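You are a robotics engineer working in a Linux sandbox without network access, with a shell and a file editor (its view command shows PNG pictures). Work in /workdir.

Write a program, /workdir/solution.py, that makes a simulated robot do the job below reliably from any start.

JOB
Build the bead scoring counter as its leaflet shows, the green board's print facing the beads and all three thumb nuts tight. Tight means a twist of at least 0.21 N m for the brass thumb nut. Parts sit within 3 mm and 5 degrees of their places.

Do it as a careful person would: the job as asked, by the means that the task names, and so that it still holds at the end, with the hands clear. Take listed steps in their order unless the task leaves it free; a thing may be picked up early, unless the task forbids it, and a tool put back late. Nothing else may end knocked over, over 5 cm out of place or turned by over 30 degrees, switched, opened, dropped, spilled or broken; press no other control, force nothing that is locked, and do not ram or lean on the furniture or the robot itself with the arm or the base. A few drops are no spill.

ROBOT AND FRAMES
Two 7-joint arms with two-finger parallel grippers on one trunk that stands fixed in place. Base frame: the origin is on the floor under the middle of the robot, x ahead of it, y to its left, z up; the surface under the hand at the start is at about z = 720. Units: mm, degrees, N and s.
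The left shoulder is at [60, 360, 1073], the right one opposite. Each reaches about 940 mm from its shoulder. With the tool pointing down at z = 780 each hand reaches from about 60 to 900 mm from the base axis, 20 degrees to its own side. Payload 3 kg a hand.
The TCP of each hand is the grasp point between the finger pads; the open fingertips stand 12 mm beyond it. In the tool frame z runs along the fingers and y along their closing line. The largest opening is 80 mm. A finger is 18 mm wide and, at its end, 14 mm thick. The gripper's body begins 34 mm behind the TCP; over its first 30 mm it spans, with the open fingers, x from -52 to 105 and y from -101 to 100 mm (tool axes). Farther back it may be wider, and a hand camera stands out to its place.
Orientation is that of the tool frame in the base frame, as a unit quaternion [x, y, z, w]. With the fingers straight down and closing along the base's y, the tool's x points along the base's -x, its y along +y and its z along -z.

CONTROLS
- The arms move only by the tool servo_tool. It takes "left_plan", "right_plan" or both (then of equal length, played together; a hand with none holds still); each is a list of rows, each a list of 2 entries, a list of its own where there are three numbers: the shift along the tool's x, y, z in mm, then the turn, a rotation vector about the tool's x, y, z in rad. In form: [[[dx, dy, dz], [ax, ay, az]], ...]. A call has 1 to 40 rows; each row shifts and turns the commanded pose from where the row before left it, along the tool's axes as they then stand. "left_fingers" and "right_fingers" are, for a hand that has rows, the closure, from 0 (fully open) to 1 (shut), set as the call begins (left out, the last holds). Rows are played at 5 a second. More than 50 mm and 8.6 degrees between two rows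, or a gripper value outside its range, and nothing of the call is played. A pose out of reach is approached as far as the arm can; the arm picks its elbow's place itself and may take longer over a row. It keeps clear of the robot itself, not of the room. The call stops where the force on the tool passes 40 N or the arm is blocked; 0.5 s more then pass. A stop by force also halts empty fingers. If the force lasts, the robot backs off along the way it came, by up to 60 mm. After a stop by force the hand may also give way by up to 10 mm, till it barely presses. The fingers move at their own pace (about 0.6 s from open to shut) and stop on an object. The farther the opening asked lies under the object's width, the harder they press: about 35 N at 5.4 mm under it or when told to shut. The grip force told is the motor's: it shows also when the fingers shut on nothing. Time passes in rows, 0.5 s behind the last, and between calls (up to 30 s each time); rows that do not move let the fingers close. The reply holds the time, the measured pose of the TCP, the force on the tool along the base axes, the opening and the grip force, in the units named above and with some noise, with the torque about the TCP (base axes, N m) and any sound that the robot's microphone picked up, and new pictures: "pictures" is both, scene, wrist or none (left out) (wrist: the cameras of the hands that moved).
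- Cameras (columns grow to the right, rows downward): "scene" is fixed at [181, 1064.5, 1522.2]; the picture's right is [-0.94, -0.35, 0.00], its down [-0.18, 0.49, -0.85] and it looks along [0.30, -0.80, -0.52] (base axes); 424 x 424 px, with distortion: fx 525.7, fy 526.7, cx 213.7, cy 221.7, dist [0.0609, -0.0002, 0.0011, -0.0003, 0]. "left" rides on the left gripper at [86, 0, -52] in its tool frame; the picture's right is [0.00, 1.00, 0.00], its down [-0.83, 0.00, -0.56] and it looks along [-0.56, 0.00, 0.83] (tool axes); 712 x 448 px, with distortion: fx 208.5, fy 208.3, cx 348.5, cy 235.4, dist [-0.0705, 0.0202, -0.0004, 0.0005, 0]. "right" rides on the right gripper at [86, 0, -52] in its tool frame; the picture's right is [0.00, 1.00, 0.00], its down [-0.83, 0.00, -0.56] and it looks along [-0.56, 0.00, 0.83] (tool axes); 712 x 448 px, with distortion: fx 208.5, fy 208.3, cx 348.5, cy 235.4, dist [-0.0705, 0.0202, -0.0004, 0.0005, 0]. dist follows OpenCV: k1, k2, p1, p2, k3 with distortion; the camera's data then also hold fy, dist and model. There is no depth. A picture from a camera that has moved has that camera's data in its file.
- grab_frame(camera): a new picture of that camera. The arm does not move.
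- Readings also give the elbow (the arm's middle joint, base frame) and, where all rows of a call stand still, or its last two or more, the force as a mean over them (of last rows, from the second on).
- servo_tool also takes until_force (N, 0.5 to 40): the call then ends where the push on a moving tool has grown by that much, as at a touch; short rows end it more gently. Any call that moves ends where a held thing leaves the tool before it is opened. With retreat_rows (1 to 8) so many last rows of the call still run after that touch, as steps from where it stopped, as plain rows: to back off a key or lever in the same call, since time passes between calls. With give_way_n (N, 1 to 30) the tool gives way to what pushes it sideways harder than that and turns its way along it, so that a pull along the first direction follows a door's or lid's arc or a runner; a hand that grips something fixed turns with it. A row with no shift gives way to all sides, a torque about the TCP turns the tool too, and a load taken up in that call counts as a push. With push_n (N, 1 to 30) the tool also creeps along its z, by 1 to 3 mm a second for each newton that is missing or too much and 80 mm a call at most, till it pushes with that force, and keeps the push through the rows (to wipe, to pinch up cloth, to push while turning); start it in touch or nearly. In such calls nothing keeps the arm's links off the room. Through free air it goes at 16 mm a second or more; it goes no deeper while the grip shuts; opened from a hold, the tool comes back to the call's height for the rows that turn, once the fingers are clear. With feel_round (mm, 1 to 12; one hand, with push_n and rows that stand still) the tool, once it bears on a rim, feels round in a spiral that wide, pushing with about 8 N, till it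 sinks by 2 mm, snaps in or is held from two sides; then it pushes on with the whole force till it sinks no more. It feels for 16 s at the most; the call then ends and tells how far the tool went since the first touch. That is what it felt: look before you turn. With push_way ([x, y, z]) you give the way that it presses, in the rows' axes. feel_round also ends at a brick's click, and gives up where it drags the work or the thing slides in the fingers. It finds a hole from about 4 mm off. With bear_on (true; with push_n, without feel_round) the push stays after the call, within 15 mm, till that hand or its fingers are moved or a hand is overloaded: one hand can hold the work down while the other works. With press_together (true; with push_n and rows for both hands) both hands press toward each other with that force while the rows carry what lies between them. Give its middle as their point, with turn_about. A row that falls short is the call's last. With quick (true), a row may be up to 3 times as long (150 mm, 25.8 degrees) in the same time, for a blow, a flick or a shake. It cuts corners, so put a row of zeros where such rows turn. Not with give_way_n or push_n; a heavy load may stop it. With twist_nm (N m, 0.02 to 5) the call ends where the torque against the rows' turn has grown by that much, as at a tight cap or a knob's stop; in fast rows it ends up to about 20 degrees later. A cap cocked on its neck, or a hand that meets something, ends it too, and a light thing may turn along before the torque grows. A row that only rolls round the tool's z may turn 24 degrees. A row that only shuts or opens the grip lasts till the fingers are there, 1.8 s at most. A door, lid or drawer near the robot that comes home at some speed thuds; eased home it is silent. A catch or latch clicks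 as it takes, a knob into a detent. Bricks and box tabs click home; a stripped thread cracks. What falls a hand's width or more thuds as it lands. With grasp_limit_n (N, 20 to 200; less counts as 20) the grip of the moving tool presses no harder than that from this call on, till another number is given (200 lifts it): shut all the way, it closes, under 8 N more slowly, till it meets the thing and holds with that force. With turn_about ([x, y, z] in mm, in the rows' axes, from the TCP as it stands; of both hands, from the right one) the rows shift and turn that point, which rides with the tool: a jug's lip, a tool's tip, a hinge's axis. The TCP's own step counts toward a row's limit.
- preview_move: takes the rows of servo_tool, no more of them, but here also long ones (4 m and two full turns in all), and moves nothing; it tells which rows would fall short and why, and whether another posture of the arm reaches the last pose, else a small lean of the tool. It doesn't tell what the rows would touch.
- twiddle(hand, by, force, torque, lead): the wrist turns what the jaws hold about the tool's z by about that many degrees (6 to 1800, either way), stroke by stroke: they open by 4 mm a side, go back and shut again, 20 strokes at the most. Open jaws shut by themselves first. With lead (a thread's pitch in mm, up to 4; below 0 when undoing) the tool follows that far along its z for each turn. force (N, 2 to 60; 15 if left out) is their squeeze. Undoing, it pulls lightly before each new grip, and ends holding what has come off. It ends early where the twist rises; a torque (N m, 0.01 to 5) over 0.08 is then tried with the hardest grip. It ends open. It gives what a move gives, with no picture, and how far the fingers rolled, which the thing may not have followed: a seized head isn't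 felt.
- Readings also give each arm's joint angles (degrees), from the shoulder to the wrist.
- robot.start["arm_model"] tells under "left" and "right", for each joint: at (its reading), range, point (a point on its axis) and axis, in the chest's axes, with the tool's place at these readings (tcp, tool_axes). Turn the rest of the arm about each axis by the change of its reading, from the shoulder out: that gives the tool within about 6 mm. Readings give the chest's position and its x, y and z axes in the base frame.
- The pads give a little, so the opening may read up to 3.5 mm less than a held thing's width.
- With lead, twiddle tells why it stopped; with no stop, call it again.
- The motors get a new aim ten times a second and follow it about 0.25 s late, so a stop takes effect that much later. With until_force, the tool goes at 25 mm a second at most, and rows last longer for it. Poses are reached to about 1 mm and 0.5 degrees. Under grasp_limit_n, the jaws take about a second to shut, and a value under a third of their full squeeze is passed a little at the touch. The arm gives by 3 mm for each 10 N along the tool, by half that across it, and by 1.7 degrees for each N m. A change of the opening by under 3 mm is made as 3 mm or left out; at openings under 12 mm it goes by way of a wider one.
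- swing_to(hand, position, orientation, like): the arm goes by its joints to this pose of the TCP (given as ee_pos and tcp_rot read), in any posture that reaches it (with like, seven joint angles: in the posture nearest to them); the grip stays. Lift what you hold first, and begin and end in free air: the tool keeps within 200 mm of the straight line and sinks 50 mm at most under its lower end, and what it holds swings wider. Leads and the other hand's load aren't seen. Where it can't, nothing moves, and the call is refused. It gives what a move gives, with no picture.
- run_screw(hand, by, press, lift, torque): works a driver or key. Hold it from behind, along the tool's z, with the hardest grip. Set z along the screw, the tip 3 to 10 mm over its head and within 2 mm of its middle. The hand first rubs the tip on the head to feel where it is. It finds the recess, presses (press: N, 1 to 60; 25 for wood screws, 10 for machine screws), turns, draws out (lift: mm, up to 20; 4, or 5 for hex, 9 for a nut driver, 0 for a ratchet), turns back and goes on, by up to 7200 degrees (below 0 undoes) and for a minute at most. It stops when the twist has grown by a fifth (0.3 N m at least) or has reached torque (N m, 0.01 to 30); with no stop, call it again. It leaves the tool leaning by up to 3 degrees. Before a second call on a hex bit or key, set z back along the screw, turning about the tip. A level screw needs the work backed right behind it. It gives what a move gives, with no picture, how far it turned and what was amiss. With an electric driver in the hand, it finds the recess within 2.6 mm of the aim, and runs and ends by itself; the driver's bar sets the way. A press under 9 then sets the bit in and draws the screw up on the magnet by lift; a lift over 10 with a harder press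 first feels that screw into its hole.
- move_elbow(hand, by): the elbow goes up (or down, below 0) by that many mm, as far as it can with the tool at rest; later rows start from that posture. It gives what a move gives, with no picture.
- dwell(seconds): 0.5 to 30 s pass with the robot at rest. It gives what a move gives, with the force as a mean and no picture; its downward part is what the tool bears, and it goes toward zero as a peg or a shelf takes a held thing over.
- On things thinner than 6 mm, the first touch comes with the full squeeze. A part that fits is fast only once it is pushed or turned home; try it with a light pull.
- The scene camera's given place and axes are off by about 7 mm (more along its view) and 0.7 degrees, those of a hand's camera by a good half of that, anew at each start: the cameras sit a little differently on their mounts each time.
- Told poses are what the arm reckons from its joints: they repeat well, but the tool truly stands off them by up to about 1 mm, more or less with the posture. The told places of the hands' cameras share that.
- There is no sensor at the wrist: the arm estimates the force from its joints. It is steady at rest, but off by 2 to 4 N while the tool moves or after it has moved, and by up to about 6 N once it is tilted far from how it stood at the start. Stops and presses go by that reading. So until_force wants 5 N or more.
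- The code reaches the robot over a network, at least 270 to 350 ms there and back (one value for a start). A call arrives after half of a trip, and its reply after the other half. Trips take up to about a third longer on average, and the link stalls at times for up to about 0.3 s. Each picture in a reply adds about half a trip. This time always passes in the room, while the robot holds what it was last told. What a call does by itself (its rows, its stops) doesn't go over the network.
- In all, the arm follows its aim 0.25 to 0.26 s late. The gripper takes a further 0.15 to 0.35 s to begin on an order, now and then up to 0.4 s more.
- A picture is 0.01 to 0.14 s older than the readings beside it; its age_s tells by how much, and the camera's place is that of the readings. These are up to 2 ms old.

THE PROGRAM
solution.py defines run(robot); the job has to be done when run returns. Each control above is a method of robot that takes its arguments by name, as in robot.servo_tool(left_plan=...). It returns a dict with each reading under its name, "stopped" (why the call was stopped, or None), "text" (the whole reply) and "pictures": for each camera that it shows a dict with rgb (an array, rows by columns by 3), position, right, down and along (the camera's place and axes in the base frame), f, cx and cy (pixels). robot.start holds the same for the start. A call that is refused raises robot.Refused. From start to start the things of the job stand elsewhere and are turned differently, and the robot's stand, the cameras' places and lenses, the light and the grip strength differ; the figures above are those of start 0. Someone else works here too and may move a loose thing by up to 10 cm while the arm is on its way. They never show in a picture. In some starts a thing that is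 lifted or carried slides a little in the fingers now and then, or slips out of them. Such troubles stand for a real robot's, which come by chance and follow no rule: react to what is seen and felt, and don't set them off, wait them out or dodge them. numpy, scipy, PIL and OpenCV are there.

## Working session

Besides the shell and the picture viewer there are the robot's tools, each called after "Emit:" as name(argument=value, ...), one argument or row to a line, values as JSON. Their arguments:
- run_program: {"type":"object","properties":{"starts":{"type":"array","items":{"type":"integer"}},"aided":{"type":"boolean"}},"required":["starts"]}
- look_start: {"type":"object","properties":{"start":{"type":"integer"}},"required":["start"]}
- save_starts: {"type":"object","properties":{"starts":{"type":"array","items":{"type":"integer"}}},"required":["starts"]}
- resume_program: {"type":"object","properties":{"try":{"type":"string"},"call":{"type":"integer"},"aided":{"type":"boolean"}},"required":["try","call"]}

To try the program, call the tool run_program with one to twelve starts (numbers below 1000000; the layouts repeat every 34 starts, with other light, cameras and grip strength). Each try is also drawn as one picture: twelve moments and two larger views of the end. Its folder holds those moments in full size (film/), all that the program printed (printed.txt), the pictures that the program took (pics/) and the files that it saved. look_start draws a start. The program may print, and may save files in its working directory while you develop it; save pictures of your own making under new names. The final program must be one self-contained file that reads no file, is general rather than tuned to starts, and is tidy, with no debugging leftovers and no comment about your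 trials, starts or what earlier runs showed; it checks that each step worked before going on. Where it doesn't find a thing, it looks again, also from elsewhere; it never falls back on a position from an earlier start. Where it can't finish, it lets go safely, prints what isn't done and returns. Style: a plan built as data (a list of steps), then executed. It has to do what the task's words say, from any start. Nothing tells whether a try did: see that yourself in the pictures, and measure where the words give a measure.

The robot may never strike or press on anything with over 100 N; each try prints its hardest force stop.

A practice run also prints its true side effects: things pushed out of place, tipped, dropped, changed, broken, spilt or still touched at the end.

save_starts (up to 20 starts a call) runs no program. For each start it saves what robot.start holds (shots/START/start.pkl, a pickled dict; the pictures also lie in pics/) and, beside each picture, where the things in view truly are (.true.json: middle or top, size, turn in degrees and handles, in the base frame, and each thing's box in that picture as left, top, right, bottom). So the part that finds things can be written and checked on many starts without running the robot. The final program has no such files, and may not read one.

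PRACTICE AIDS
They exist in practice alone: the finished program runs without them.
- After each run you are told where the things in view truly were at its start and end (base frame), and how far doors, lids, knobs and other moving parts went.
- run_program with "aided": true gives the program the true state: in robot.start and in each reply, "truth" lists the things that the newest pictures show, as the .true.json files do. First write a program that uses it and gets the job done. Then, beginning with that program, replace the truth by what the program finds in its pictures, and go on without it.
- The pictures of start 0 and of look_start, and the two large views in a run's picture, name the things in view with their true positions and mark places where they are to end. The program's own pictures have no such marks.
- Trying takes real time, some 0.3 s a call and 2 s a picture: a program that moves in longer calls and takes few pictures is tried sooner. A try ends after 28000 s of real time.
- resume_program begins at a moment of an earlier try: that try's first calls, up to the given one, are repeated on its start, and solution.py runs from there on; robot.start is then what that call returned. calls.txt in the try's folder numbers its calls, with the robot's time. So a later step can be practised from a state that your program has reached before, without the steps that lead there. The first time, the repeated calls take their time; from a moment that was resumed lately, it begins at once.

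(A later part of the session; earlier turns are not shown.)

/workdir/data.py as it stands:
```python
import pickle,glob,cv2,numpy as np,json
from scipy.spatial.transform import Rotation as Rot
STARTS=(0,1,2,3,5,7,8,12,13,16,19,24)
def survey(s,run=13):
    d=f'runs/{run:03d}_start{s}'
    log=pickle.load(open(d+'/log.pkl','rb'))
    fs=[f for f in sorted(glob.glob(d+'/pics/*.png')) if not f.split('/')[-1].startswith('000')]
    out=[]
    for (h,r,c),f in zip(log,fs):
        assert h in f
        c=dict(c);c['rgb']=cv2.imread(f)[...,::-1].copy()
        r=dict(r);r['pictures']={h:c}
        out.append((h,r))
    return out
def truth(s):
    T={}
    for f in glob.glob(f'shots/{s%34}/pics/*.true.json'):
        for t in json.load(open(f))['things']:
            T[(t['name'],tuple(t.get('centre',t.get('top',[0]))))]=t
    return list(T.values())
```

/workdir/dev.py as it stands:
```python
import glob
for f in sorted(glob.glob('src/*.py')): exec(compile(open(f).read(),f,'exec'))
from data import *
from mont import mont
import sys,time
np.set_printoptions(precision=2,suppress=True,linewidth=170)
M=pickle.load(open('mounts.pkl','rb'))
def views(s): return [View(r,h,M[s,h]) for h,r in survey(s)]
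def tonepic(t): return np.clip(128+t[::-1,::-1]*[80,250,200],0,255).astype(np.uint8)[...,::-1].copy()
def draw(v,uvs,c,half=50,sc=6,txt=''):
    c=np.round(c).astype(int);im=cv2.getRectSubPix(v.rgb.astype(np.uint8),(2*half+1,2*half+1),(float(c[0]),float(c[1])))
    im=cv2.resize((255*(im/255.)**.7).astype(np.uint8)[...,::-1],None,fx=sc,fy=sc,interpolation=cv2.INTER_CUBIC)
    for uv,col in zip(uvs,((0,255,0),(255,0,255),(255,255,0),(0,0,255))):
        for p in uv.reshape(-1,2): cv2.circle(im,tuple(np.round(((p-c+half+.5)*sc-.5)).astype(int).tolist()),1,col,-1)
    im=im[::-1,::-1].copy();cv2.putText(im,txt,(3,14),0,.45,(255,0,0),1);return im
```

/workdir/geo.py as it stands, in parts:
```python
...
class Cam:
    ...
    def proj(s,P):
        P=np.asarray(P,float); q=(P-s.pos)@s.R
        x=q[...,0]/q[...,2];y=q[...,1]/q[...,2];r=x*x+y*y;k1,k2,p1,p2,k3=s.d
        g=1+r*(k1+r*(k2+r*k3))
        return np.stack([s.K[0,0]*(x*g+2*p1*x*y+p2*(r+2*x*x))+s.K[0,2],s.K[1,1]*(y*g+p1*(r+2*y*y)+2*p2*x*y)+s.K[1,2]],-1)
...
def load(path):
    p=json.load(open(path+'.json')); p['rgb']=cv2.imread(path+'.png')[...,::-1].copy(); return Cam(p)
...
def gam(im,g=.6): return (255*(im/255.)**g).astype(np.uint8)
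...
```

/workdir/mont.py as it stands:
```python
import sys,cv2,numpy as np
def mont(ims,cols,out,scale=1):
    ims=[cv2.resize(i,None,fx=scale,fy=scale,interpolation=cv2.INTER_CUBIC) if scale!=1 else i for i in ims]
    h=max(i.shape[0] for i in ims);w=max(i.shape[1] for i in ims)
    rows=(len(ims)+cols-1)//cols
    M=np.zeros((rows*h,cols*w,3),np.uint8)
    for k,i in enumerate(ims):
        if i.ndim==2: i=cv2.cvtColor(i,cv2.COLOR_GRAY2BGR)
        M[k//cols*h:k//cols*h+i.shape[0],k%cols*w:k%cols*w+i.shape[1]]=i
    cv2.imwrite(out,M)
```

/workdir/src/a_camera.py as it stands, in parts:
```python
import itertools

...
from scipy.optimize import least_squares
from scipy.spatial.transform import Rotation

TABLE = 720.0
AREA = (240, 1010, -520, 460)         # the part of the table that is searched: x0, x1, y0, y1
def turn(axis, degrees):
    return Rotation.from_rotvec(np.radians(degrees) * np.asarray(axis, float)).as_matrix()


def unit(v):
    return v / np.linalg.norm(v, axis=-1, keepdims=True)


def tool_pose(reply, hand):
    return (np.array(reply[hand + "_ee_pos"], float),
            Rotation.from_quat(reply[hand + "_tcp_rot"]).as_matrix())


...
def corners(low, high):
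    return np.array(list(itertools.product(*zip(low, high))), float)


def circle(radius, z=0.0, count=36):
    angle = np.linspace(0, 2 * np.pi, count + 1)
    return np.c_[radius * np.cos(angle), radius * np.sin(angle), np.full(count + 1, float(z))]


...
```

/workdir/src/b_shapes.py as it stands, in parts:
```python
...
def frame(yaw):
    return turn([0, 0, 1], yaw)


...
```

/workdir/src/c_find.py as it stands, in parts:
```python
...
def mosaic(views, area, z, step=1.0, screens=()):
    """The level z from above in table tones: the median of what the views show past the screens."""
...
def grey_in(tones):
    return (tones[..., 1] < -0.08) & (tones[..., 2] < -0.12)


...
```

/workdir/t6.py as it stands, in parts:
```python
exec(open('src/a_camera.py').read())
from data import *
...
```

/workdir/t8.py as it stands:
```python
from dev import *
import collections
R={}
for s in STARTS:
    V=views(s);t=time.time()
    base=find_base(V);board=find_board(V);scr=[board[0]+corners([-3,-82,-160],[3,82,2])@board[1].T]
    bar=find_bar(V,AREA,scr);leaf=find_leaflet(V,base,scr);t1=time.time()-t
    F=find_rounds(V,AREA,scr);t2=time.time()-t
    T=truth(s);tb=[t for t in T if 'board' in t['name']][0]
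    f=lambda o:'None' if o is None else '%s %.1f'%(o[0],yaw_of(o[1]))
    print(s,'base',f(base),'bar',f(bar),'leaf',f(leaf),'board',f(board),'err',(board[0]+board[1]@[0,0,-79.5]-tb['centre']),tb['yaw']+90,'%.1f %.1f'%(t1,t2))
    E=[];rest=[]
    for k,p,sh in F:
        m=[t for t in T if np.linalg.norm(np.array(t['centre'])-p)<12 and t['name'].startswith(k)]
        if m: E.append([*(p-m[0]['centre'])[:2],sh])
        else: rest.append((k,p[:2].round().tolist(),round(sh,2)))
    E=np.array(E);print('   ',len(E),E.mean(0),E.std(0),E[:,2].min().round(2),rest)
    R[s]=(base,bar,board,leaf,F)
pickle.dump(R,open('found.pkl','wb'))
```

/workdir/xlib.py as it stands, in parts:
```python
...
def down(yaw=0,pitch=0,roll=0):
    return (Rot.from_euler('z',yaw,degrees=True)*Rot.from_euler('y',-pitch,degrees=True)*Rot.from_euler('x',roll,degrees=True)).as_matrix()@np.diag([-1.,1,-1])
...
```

```bash
cd /workdir; cat > src/d_arm.py <<'E'


def tool_axes(yaw=0.0, pitch=0.0):
    """The tool pointing down. At yaw 0 its camera is toward the robot; a pitch above 0 lowers the camera."""
    return frame(yaw) @ turn([0, 1, 0], -pitch) @ np.diag([-1.0, 1.0, -1.0])


class Arm:
    """An arm's joints, for telling which poses it reaches and what room it needs there."""

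    def __init__(self, start, hand):
        model = start["arm_model"][hand]
        chest, axes = np.array(start["chest position"]), np.array(start["chest axes"])
        self.at, self.range = np.array(model["at"]), np.array(model["range"])
        self.points, self.axes = chest + np.array(model["point"]) @ axes, unit(np.array(model["axis"]) @ axes)
        self.tcp, self.tool = tool_pose(start, hand)

    def forward(self, angles):
        """For many sets of joint angles: the joints' points and axes, the TCP and the tool's axes."""
        spin, shift = np.tile(np.eye(3), (len(angles), 1, 1)), np.zeros((len(angles), 3))
        points, axes = [], []
        for point, axis, angle in zip(self.points, self.axes, (angles - self.at).T):
            points.append(spin @ point + shift)
            axes.append(spin @ axis)
            spin = spin @ turn(np.outer(angle, axis), 1)
            shift = points[-1] - spin @ point
        return np.stack(points, 1), np.stack(axes, 1), spin @ self.tcp + shift, spin @ self.tool

    def solve(self, places, tools):
        """Joint angles with the elbow up for many tool poses, and the degrees left to the nearest joint stop."""
        angles = np.tile(self.at, (len(places), 1))
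        for step in range(24):
            points, axes, tcp, tool = self.forward(angles)
            if step == 0:
                angles[:, 6] += np.degrees(np.arctan2((np.cross(tool[..., 1], tools[..., 1]) * axes[:, 6]).sum(1),
                                                      (tool[..., 1] * tools[..., 1]).sum(1)))
                continue
            error = np.c_[(places - tcp) / 300, Rotation.from_matrix(tools @ tool.transpose(0, 2, 1)).as_rotvec(),
                          -np.radians(angles[:, 2]) * 0.1]
            rates = np.concatenate([np.cross(axes, tcp[:, None] - points) / 300, axes,
                                    np.broadcast_to(0.1 * np.eye(7)[:, 2:3], (len(places), 7, 1))], 2)
            change = np.linalg.solve(rates @ rates.transpose(0, 2, 1) + 0.002 * np.eye(7), rates @ error[..., None])
            angles += np.clip(np.degrees(change[..., 0]), -12, 12)
            angles[:, :6] = np.clip(angles[:, :6], *self.range[:6].T)
        middle = self.range[6].mean()
        angles[:, 6] = (angles[:, 6] - middle + 180) % 360 - 180 + middle
        spare = np.minimum(angles - self.range[:, 0], self.range[:, 1] - angles)
        spare[:, 3] = np.minimum(spare[:, 3], angles[:, 3] - 27)       # at about 27 degrees the arm is stretched
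        return angles, np.where(np.linalg.norm(error[:, :6], axis=1) < 0.01, spare.min(1), -1)

    def balls(self, angles):
        """Balls that hold the forearm and the wrist: centres for each posture, and radii."""
        points, axes, tcp, tool = self.forward(angles)
        wrist, side, back, up = points[:, 4], axes[:, 5], unit(points[:, 3] - points[:, 4]), -tool[..., 2]
        centres = [wrist, wrist + 45 * side, wrist + 85 * side, wrist - 20 * side,
                   wrist + 70 * side + 70 * back, wrist + 70 * side + 140 * back, wrist + 210 * back,
                   tcp + 210 * up, tcp + 165 * up, tcp + 125 * up]
        return np.stack(centres, 1), np.array([56, 56, 52, 50, 45, 45, 70, 55, 52, 52])
E
cat > t12.py <<'E'
from dev import *
import geo
ims=[]
for s in (0,3,7,12,16,21):
    st=pickle.load(open(f'shots/{s}/start.pkl','rb'));c=geo.load(glob.glob(f'shots/{s}/pics/*scene.png')[0][:-4])
    im=cv2.resize(geo.gam(c.rgb,.7)[...,::-1],None,fx=1.5,fy=1.5,interpolation=cv2.INTER_CUBIC)
    for h in ('left','right'):
        A=Arm(st,h);C,r=A.balls(A.at[None])
        for p,q in zip(C[0],r):
            uv=c.proj(p)*1.5;cv2.circle(im,(int(uv[0]),int(uv[1])),int(q*c.K[0,0]*1.5/((p-c.pos)@c.R[:,2])),(0,255,0) if h=='left' else (255,0,255),1)
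    ims.append(im)
mont(ims,3,'v/a.png')
st=pickle.load(open(f'shots/7/start.pkl','rb'))
for h,r in survey(7):
    p,R=tool_pose(r,h);a,sp=Arm(st,h).solve(p[None],R[None]);print(h,a[0].round(),sp.round(),np.round(r[h+'_joint angles']))
E
python3 t12.py
```

```text
right [ 16.  -3.   0. 128.   4.  69.  14.] [46.] [ 12.  -3.   4. 128.   5.  69.  14.]
right [11. 34.  0. 78.  2. 78. 11.] [51.] [10. 34.  1. 78.  1. 78. 11.]
right [22. 28.  0. 92.  0. 60. 82.] [37.] [27. 28. -6. 92.  3. 60. 81.]
right [ 22.  28.   0.  92.  -0.  61. -37.] [65.] [ 12.  28.  13.  92.  -7.  61. -33.]
right [  22.   27.    0.   92.    0.   60. -108.] [65.] [   3.   30.   24.   92.  -13.   61. -100.]
right [ 34.  16.   0. 118. -10.  27.  22.] [56.] [ 28.  16.   6. 118. -14.  27.  25.]
right [ 32.  17.   0. 105.   8.  71.  28.] [69.] [ 24.  17.   9. 105.   6.  71.  30.]
left [ 16.  -3.   0. 128.   4.  70.  14.] [46.] [  9.  -3.   7. 128.   5.  70.  14.]
left [11. 34.  0. 78.  2. 77. 10.] [51.] [ 8. 34.  4. 78. -0. 78. 12.]
left [22. 27.  0. 92. -0. 60. 82.] [37.] [25. 28. -3. 92.  2. 60. 82.]
left [ 22.  27.   0.  92.   0.  60. -38.] [65.] [ 10.  28.  15.  92.  -8.  61. -33.]
left [  22.   27.    0.   92.   -0.   60. -107.] [65.] [  1.  30.  26.  92. -14.  62. -99.]
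left [ 34.  16.   0. 118. -10.  27.  22.] [56.] [ 26.  16.   8. 118. -15.  27.  26.]
left [ 32.  17.   0. 104.   8.  72.  29.] [70.] [ 22.  17.  11. 104.   5.  71.  31.]
```

View /workdir/v/a.png

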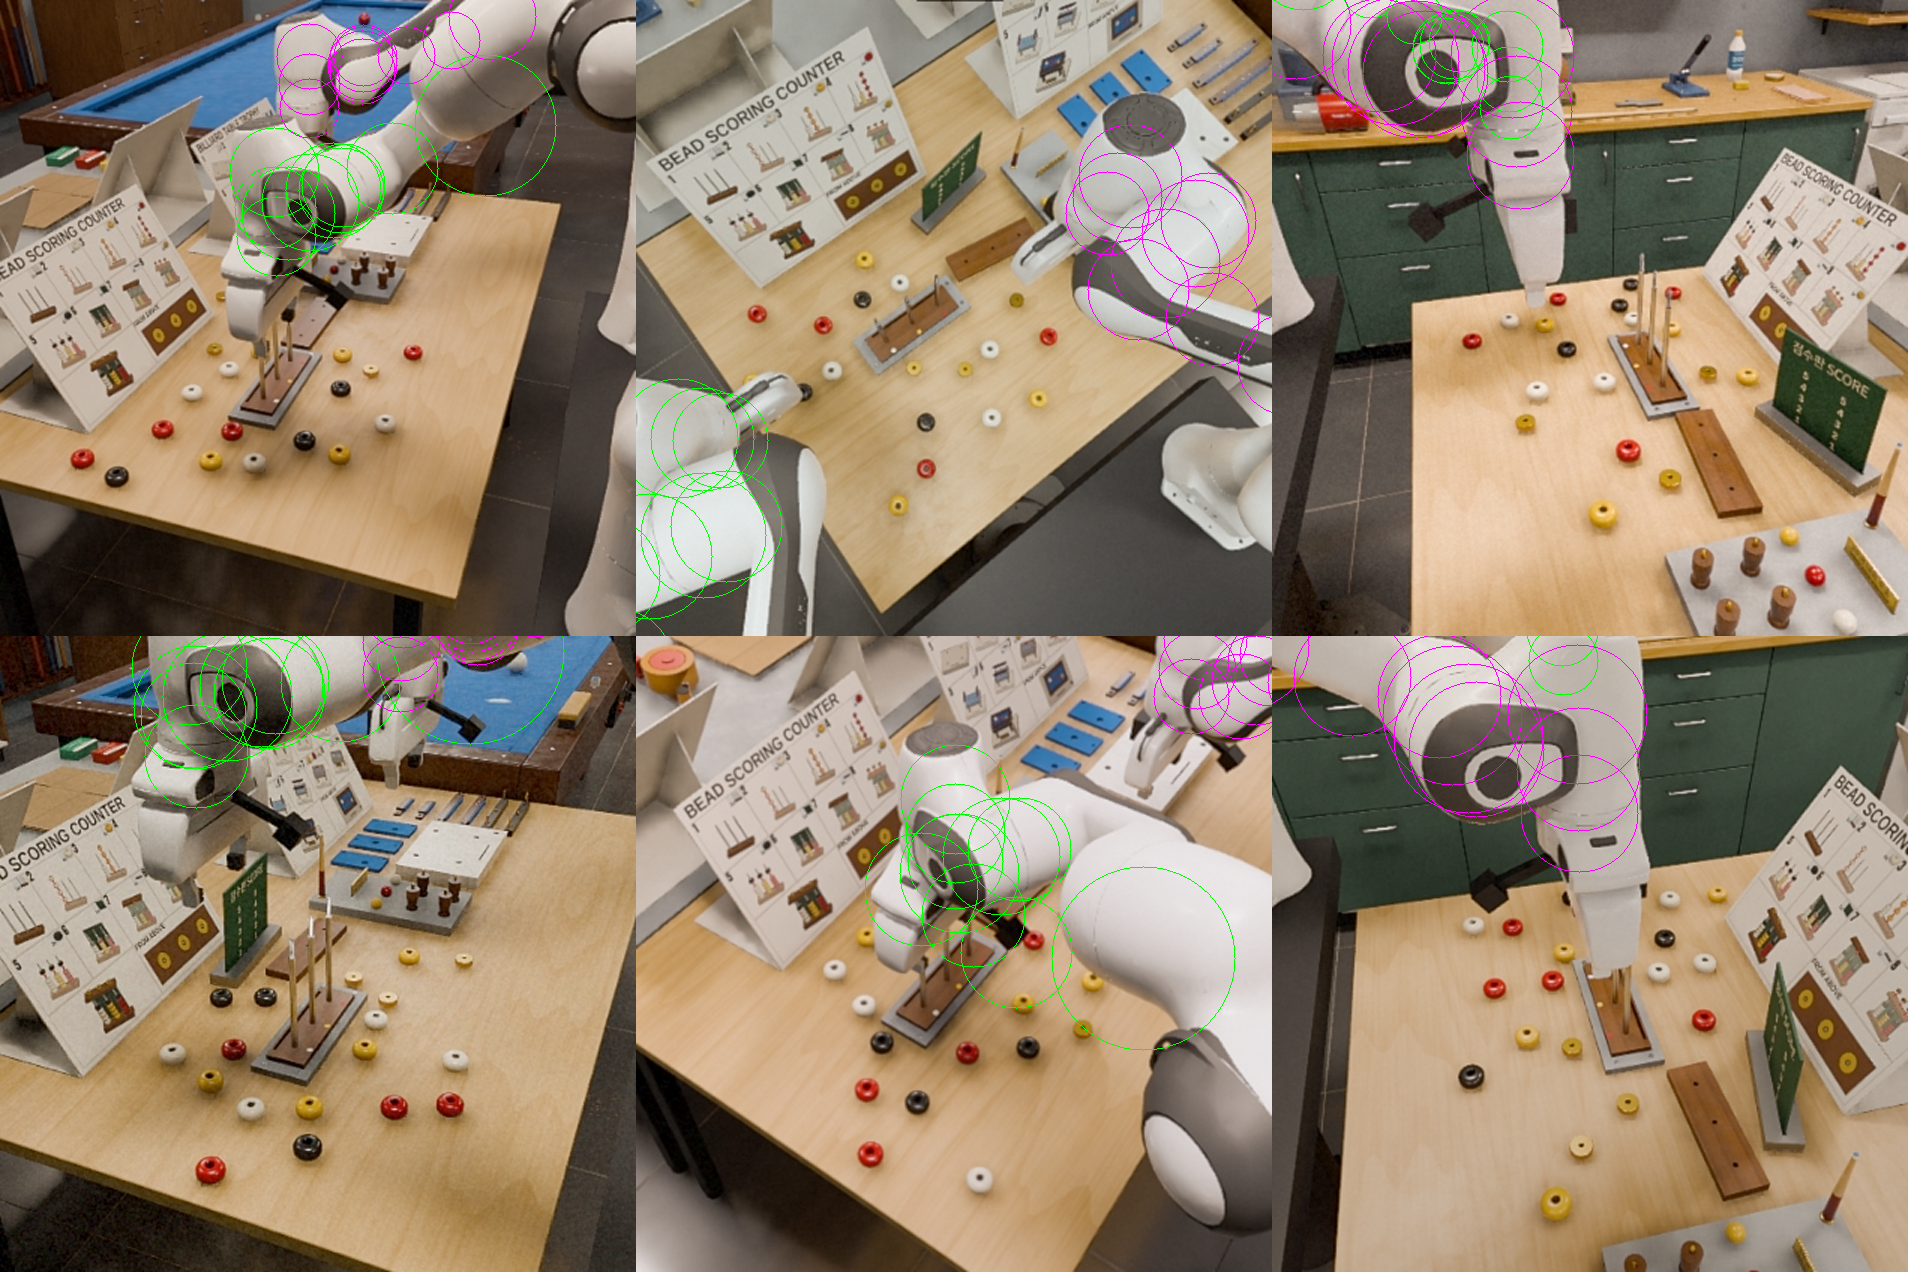

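```bash
cd /workdir
python3 - <<'E'
s=open('src/d_arm.py').read()
s=s.replace('''        self.tcp, self.tool = tool_pose(start, hand)
''','''        self.tcp, self.tool = tool_pose(start, hand)
        self.side = SIDE[hand]
''').replace("wrist, side, back, up = points[:, 4], axes[:, 5], unit","wrist, side, back, up = points[:, 4], -self.side * axes[:, 5], unit")
s=s.replace('''

def tool_axes(''','''

SIDE = {"left": 1, "right": -1}


def tool_axes(''',1)
s+='''
    def room(self, places, tools, gap, obstacles):
        """For many tool poses: the room (mm) at the fingers, the room at the rest, the degrees to a joint stop."""
        angles, spare = self.solve(places, tools)
        half = gap / 2
        fingers = [([-9, half, -6], [9, half + 14, 10]), ([-10, half + 8, -20], [10, half + 24, -6])]
        body = [([-12, half + 14, -34], [12, half + 36, -20]), ([-45, 0, -100], [35, 101, -34]),
                ([35, 0, -100], [105, 22, -34])]
        centres, radii = self.balls(angles)
        rooms = np.full((len(places), 2), -99.0)
        for k in np.flatnonzero(spare > 0):
            local = (obstacles - places[k]) @ tools[k]
            local = local[np.linalg.norm(local, axis=1) < 190]
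            local[:, 1] = np.abs(local[:, 1])
            rooms[k] = [min(box_distance(local, *part) for part in parts) for parts in (fingers, body)]
            rooms[k, 1] = min(rooms[k, 1], (cdist(centres[k], obstacles).min(1) - radii).min() - 8)
        return rooms[:, 0], rooms[:, 1], spare


def box_distance(points, low, high):
    """How near the nearest point is to a box; below 0 inside."""
    beyond = np.maximum(np.asarray(low) - points, points - np.asarray(high))
    beyond[:, 1] = np.where(low[1] == 0, points[:, 1] - high[1], beyond[:, 1])
    return np.min(np.linalg.norm(np.maximum(beyond, 0), axis=1) + np.minimum(beyond.max(1), 0), initial=99.0)


def block(pose, low, high, step=9):
    """Points that fill a box in the frame of a part."""
    spans = [np.linspace(a, b, int(np.ceil((b - a) / step)) + 1) for a, b in zip(low, high)]
    return pose[0] + np.stack(np.meshgrid(*spans), -1).reshape(-1, 3) @ pose[1].T
'''
open('src/d_arm.py','w').write(s)
s=open('src/a_camera.py').read()
s=s.replace("from scipy.spatial.transform","from scipy.spatial.distance import cdist\nfrom scipy.spatial.transform")
open('src/a_camera.py','w').write(s)
E
cat > src/e_world.py <<'E'


@dataclass(eq=False)
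class Loose:
    """A bead or a nut on the table."""
    kind: str
    place: np.ndarray
    misses: int = 0


def inside(pose, points, half_x, half_y, x=0.0):
    local = (points - pose[0]) @ pose[1]
    return box(local[..., 0] - x, local[..., 1], half_x, half_y)


class World:
    """What is known of the table: poses are (place, axes)."""

    def __init__(self):
        self.base = self.bar = self.board = self.stand = self.leaflet = None
        self.loose, self.clutter = [], np.zeros((0, 3))
        self.stacks = [[], [], []]
        self.board_in = self.bar_on = False

    def rod(self, index, z):
        return np.r_[(self.base[0] + self.base[1] @ HOLES[index])[:2], z]

    def seated_board(self):
        return self.base[0] + self.base[1] @ [GROOVE, 0, SHOULDER + 1 - BASE_TOP], self.base[1]

    def screens(self):
        """Tall things that hide the table behind them."""
        board = self.seated_board() if self.board_in else self.board
        bodies = [board[0] + corners([-3, -82, -160], [3, 82, 3]) @ board[1].T] if board else []
        bodies += [self.rod(k, BASE_TOP) + np.r_[circle(19), circle(19, 20 * len(stack))]
                   for k, stack in enumerate(self.stacks) if stack]
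        if self.bar_on:
            bodies.append(self.rod(1, SHOULDER) + corners([-30, -96, 0], [30, 96, 28]) @ self.base[1].T)
        return bodies

    def taken(self, points, margin):
        """Which points lie on the base, the bar, the board's stand or the leaflet."""
        zones = [(self.base, 43.5, 116, 0), (None if self.bar_on else self.bar, 29, 95, 0), (self.stand, 22, 92, 0),
                 (self.leaflet, 150, 210, 150)]
        return np.any([inside(pose, points, x + margin, y + margin, middle)
                       for pose, x, y, middle in zones if pose], 0)

    def note_clutter(self, views):
        """Whatever else is large on the table is kept clear of, up to the height of the board."""
        tones, grid = mosaic(views, AREA, TABLE + 15, 4.0, self.screens())
        solid = ndimage.binary_closing(grey_in(tones) & ~self.taken(grid, 12), np.ones((9, 9)), border_value=1)
        solid = ndimage.binary_opening(solid, np.ones((15, 15))) & (grid[..., 1] < self.base[0][1])
        if self.leaflet:
            solid &= grid[..., 0] < self.leaflet[0][0]
        core = ndimage.binary_erosion(solid, iterations=4)
        rim, wall = (grid[mask & ~ndimage.binary_erosion(mask)][::2] for mask in (solid, core))
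        self.clutter = np.concatenate([rim] + [wall + [0, 0, z] for z in range(15, 160, 20)])

    def obstacles(self, but=None):
        """Points on everything that the arms must keep clear of."""
        parts = [self.clutter, block(self.base, [-43.5, -116, -8], [43.5, 116, -8]),
                 block(self.base, [-29, -95, 0], [29, 95, 0])]
        for k, stack in enumerate(self.stacks):
            parts += [self.rod(k, z) + circle(4 if z < SHOULDER else 2.5, 0, 4) for z in np.arange(TIP, BASE_TOP, -10)]
            parts += [self.rod(k, BASE_TOP + 10 * n) + circle(18, 0, 12) for n in range(1, 2 * len(stack) + 1)]
        parts += [item.place + circle(18 if item.kind != "nut" else 15, z, 16)
                  for item in self.loose if item is not but for z in (0, 8 if item.kind != "nut" else -8)]
        board = self.seated_board() if self.board_in else self.board
        if board and but != "board":
            parts.append(block(board, [0, -80, -150], [0, 80, 0]))
        if self.stand:
            parts.append(block(self.stand, [-22, -92, 0], [22, 92, 0]))
        if self.bar_on:
            parts.append(block((self.rod(1, SHOULDER), self.base[1]), [-29, -95, 0], [29, 95, BAR_HEIGHT], 14))
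        elif self.bar and but != "bar":
            parts.append(block(self.bar, [-29, -95, 0], [29, 95, 0]))
        if self.leaflet:
            leaning = self.leaflet[0], self.leaflet[1] @ turn([0, 1, 0], 32)
            parts.append(block(leaning, [-3, -214, 0], [-3, 214, 315], 12))
        return np.concatenate(parts)
E
sed -i 's/^import itertools$/import itertools\nfrom dataclasses import dataclass/' src/a_camera.py
cat > t13.py <<'E'
from dev import *
R=pickle.load(open('found.pkl','rb'));ims=[]
def grasps(arm,W,item):
    opts=[(y,p) for y in range(0,360,15) for p in (0,-10,-20,-30,10)]
    tools=np.array([tool_axes(*o) for o in opts]);pit=np.radians([o[1] for o in opts])
    z=TABLE+2+12*np.cos(pit)+9*np.abs(np.sin(pit))
    c=np.r_[item.place[:2],730]
    places=c-tools[:,:,2]*((z-730)/np.cos(pit))[:,None]
    f,b,sp=arm.room(places,tools,50,W.obstacles(item))
    sc=2*np.minimum(f,8)+np.minimum(b,25)+np.minimum(sp,15)-.3*np.abs(np.degrees(pit))
    k=sc.argmax();return sc[k],opts[k],f[k],b[k],sp[k]
for s in STARTS:
    V=views(s);W=World();W.base,W.bar,W.board,W.leaflet,F=R[s]
    W.stand=(np.r_[W.board[0][:2],745],W.board[1]);W.loose=[Loose(k,p) for k,p,_ in F];W.note_clutter(V)
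    W.stacks=[[1]*4]*3
    st=pickle.load(open(f'shots/{s}/start.pkl','rb'));A={h:Arm(st,h) for h in SIDE};t=time.time();n=0
    im=np.zeros((800,1000,3),np.uint8)
    for p in W.obstacles(): cv2.circle(im,(int(470-p[1]),int(1020-p[0])),1,(255,int(min(255,(p[2]-720)*1.5)),100),-1)
    for it in W.loose:
        W.board_in=W.bar_on=it.kind=='nut'
        g,h=max((grasps(A[h],W,it),h) for h in SIDE)
        if g[0]<52: print(s,it.kind,it.place[:2].round(),h,g[1],np.array(g[2:]).round(),'rel',(it.place-W.base[0])[:2].round())
    ims.append(im)
print(time.time()-t)
mont(ims,4,'v/a.png',.45)
E
python3 t13.py
```

```text
0 nut [808. -57.] right (270, -20) [18. -6. 17.] rel [158. -68.]
0 white [751.   0.] right (300, -20) [18. -7. 17.] rel [101. -11.]
0 white [780.  88.] left (75, -20) [40. 11. 29.] rel [130.  76.]
0 yellow [723. -75.] right (15, 10) [ 10. -11.  44.] rel [ 73. -87.]
1 white [ 765. -165.] right (0, -10) [41. 22. 32.] rel [165. -27.]
1 nut [ 525. -256.] left (30, 10) [22. 19. 26.] rel [ -75. -118.]
1 yellow [ 701. -162.] right (315, -20) [15.  8. 44.] rel [101. -24.]
1 red [684.  -0.] left (225, -10) [16. 16. 41.] rel [ 84. 138.]
1 black [ 517. -139.] right (0, 0) [31. 16. 42.] rel [-83.  -1.]
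1 yellow [687. -68.] right (45, -20) [ 9. 10. 33.] rel [87. 70.]
1 black [764. -33.] right (0, 0) [49. 13. 26.] rel [164. 105.]
2 white [ 746. -106.] right (315, -10) [35. 14. 36.] rel [146. -68.]
2 red [746.  23.] left (225, 10) [18. 15. 26.] rel [146.  62.]
2 yellow [682. -82.] right (330, -30) [11.  5. 34.] rel [ 82. -44.]
2 red [512.  17.] left (0, 0) [35. 21. 54.] rel [-88.  55.]
2 white [773.  85.] left (30, 0) [27.  5. 31.] rel [173. 123.]
2 yellow [674.  69.] left (0, -20) [22.  5. 37.] rel [ 74. 107.]
2 nut [ 558. -219.] right (60, 0) [16. 21. 44.] rel [ -42. -180.]
2 nut [ 523. -156.] right (30, 10) [10. 18. 32.] rel [ -77. -118.]
3 white [ 684. -117.] right (15, -30) [13.  2. 19.] rel [ 84. -30.]
3 red [703.  55.] left (15, -20) [28. 29. 30.] rel [103. 143.]
3 yellow [767. -89.] right (345, -10) [46. 21. 17.] rel [167.  -1.]
3 black [700. -37.] left (45, -20) [17. 10. 27.] rel [100.  50.]
3 nut [526. -37.] left (0, 10) [22. 13. 50.] rel [-75.  50.]
5 white [743. -80.] right (345, -10) [11. 22. 31.] rel [143.   8.]
5 white [679.  71.] left (240, -10) [24. 19. 47.] rel [ 79. 159.]
5 nut [509. -78.] left (0, 10) [11. 15. 52.] rel [-91.  10.]
5 yellow [ 506. -155.] left (30, 0) [19. 21. 40.] rel [-94. -67.]
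5 red [ 784. -214.] right (0, -10) [43. 12. 28.] rel [ 184. -126.]
5 nut [ 711. -143.] right (315, -20) [10.  8. 41.] rel [111. -55.]
5 yellow [679.   9.] right (345, -20) [ 5. 14. 27.] rel [80. 97.]
7 white [615.  -5.] left (0, 0) [32. 19. 49.] rel [-84. -18.]
7 yellow [848. -50.] right (195, -30) [ 17. -17.  24.] rel [149. -62.]
7 yellow [780. 118.] left (180, -10) [27. -0. 38.] rel [ 81. 106.]
7 nut [791. -23.] right (0, 10) [ 30. -37.  26.] rel [ 91. -36.]
8 red [766. 132.] left (345, -10) [10. 17. 25.] rel [166. 120.]
8 red [ 587. -131.] right (75, 10) [ 9. 20. 49.] rel [ -13. -143.]
8 white [774. 208.] left (330, 0) [12. 16. 39.] rel [174. 196.]
8 yellow [517.   8.] right (0, 0) [ 5. 16. 57.] rel [-83.  -4.]
8 black [680. 118.] left (345, -20) [17.  9. 39.] rel [ 80. 106.]
8 nut [685. -33.] right (315, -30) [ 9.  2. 35.] rel [ 86. -45.]
12 red [682. 102.] left (345, -20) [13.  8. 37.] rel [82. 90.]
12 nut [ 524. -103.] right (45, 10) [13. 17. 37.] rel [ -76. -114.]
12 yellow [511.  31.] left (345, 10) [12. 20. 40.] rel [-89.  19.]
12 white [521. -43.] right (0, 0) [ 6. 13. 53.] rel [-79. -54.]
12 white [600. 207.] left (30, -10) [25. 23. 59.] rel [ -0. 195.]
12 yellow [677. 177.] left (225, -10) [16. 16. 53.] rel [ 77. 165.]
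12 nut [ 596. -138.] right (90, 10) [23. 21. 53.] rel [  -4. -150.]
12 black [700. -33.] left (345, -10) [19. -9. 18.] rel [100. -45.]
12 black [763.  -5.] left (255, 10) [18.  5. 18.] rel [163. -17.]
13 white [704. 166.] left (45, -20) [17. 17. 43.] rel [104. 154.]
13 red [770. -19.] right (15, 0) [31. -2. 16.] rel [170. -31.]
13 black [706.  97.] left (45, -20) [14. 15. 39.] rel [107.  85.]
13 red [523.  -5.] left (0, 10) [24. 19. 47.] rel [-77. -17.]
13 white [905. 257.] left (135, -30) [63. 21.  2.] rel [305. 245.]
16 white [ 782. -108.] right (180, -10) [ 28. -14.  37.] rel [ 82. -70.]
16 white [779.  71.] left (0, 10) [25.  4. 34.] rel [ 79. 109.]
16 yellow [862. -42.] right (195, -30) [ 22. -55.  18.] rel [163.  -3.]
16 black [715. 109.] left (270, 0) [14. 18. 44.] rel [ 15. 147.]
16 white [861.  43.] left (165, -30) [ 23. -16.  18.] rel [162.  81.]
19 red [811. -33.] left (165, -30) [20.  6. 23.] rel [161. 105.]
19 yellow [864.  86.] left (165, -20) [49. 26. 13.] rel [214. 224.]
19 red [735. -30.] left (180, -10) [ 9.  6. 33.] rel [ 85. 108.]
19 yellow [ 834. -102.] right (45, 10) [13. -6. 17.] rel [184.  36.]
19 nut [ 729. -184.] right (330, -30) [10. -7. 25.] rel [ 79. -46.]
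19 nut [ 766. -124.] right (315, -20) [ 6.  8. 22.] rel [116.  14.]
24 yellow [900. 213.] left (180, -30) [ 3.  9. 22.] rel [250. 252.]
24 red [ 821. -101.] right (75, 10) [26. -1. 18.] rel [170. -63.]
24 white [767. -27.] right (300, -20) [31.  7. 10.] rel [117.  12.]
24 yellow [ 728. -113.] right (315, -20) [ 2.  5. 36.] rel [ 78. -74.]
24 yellow [740.  56.] left (60, -30) [ 8. 22. 29.] rel [90. 95.]
24 nut [569. -46.] left (0, 10) [29. 17. 53.] rel [-82.  -8.]
2.1672110557556152
```

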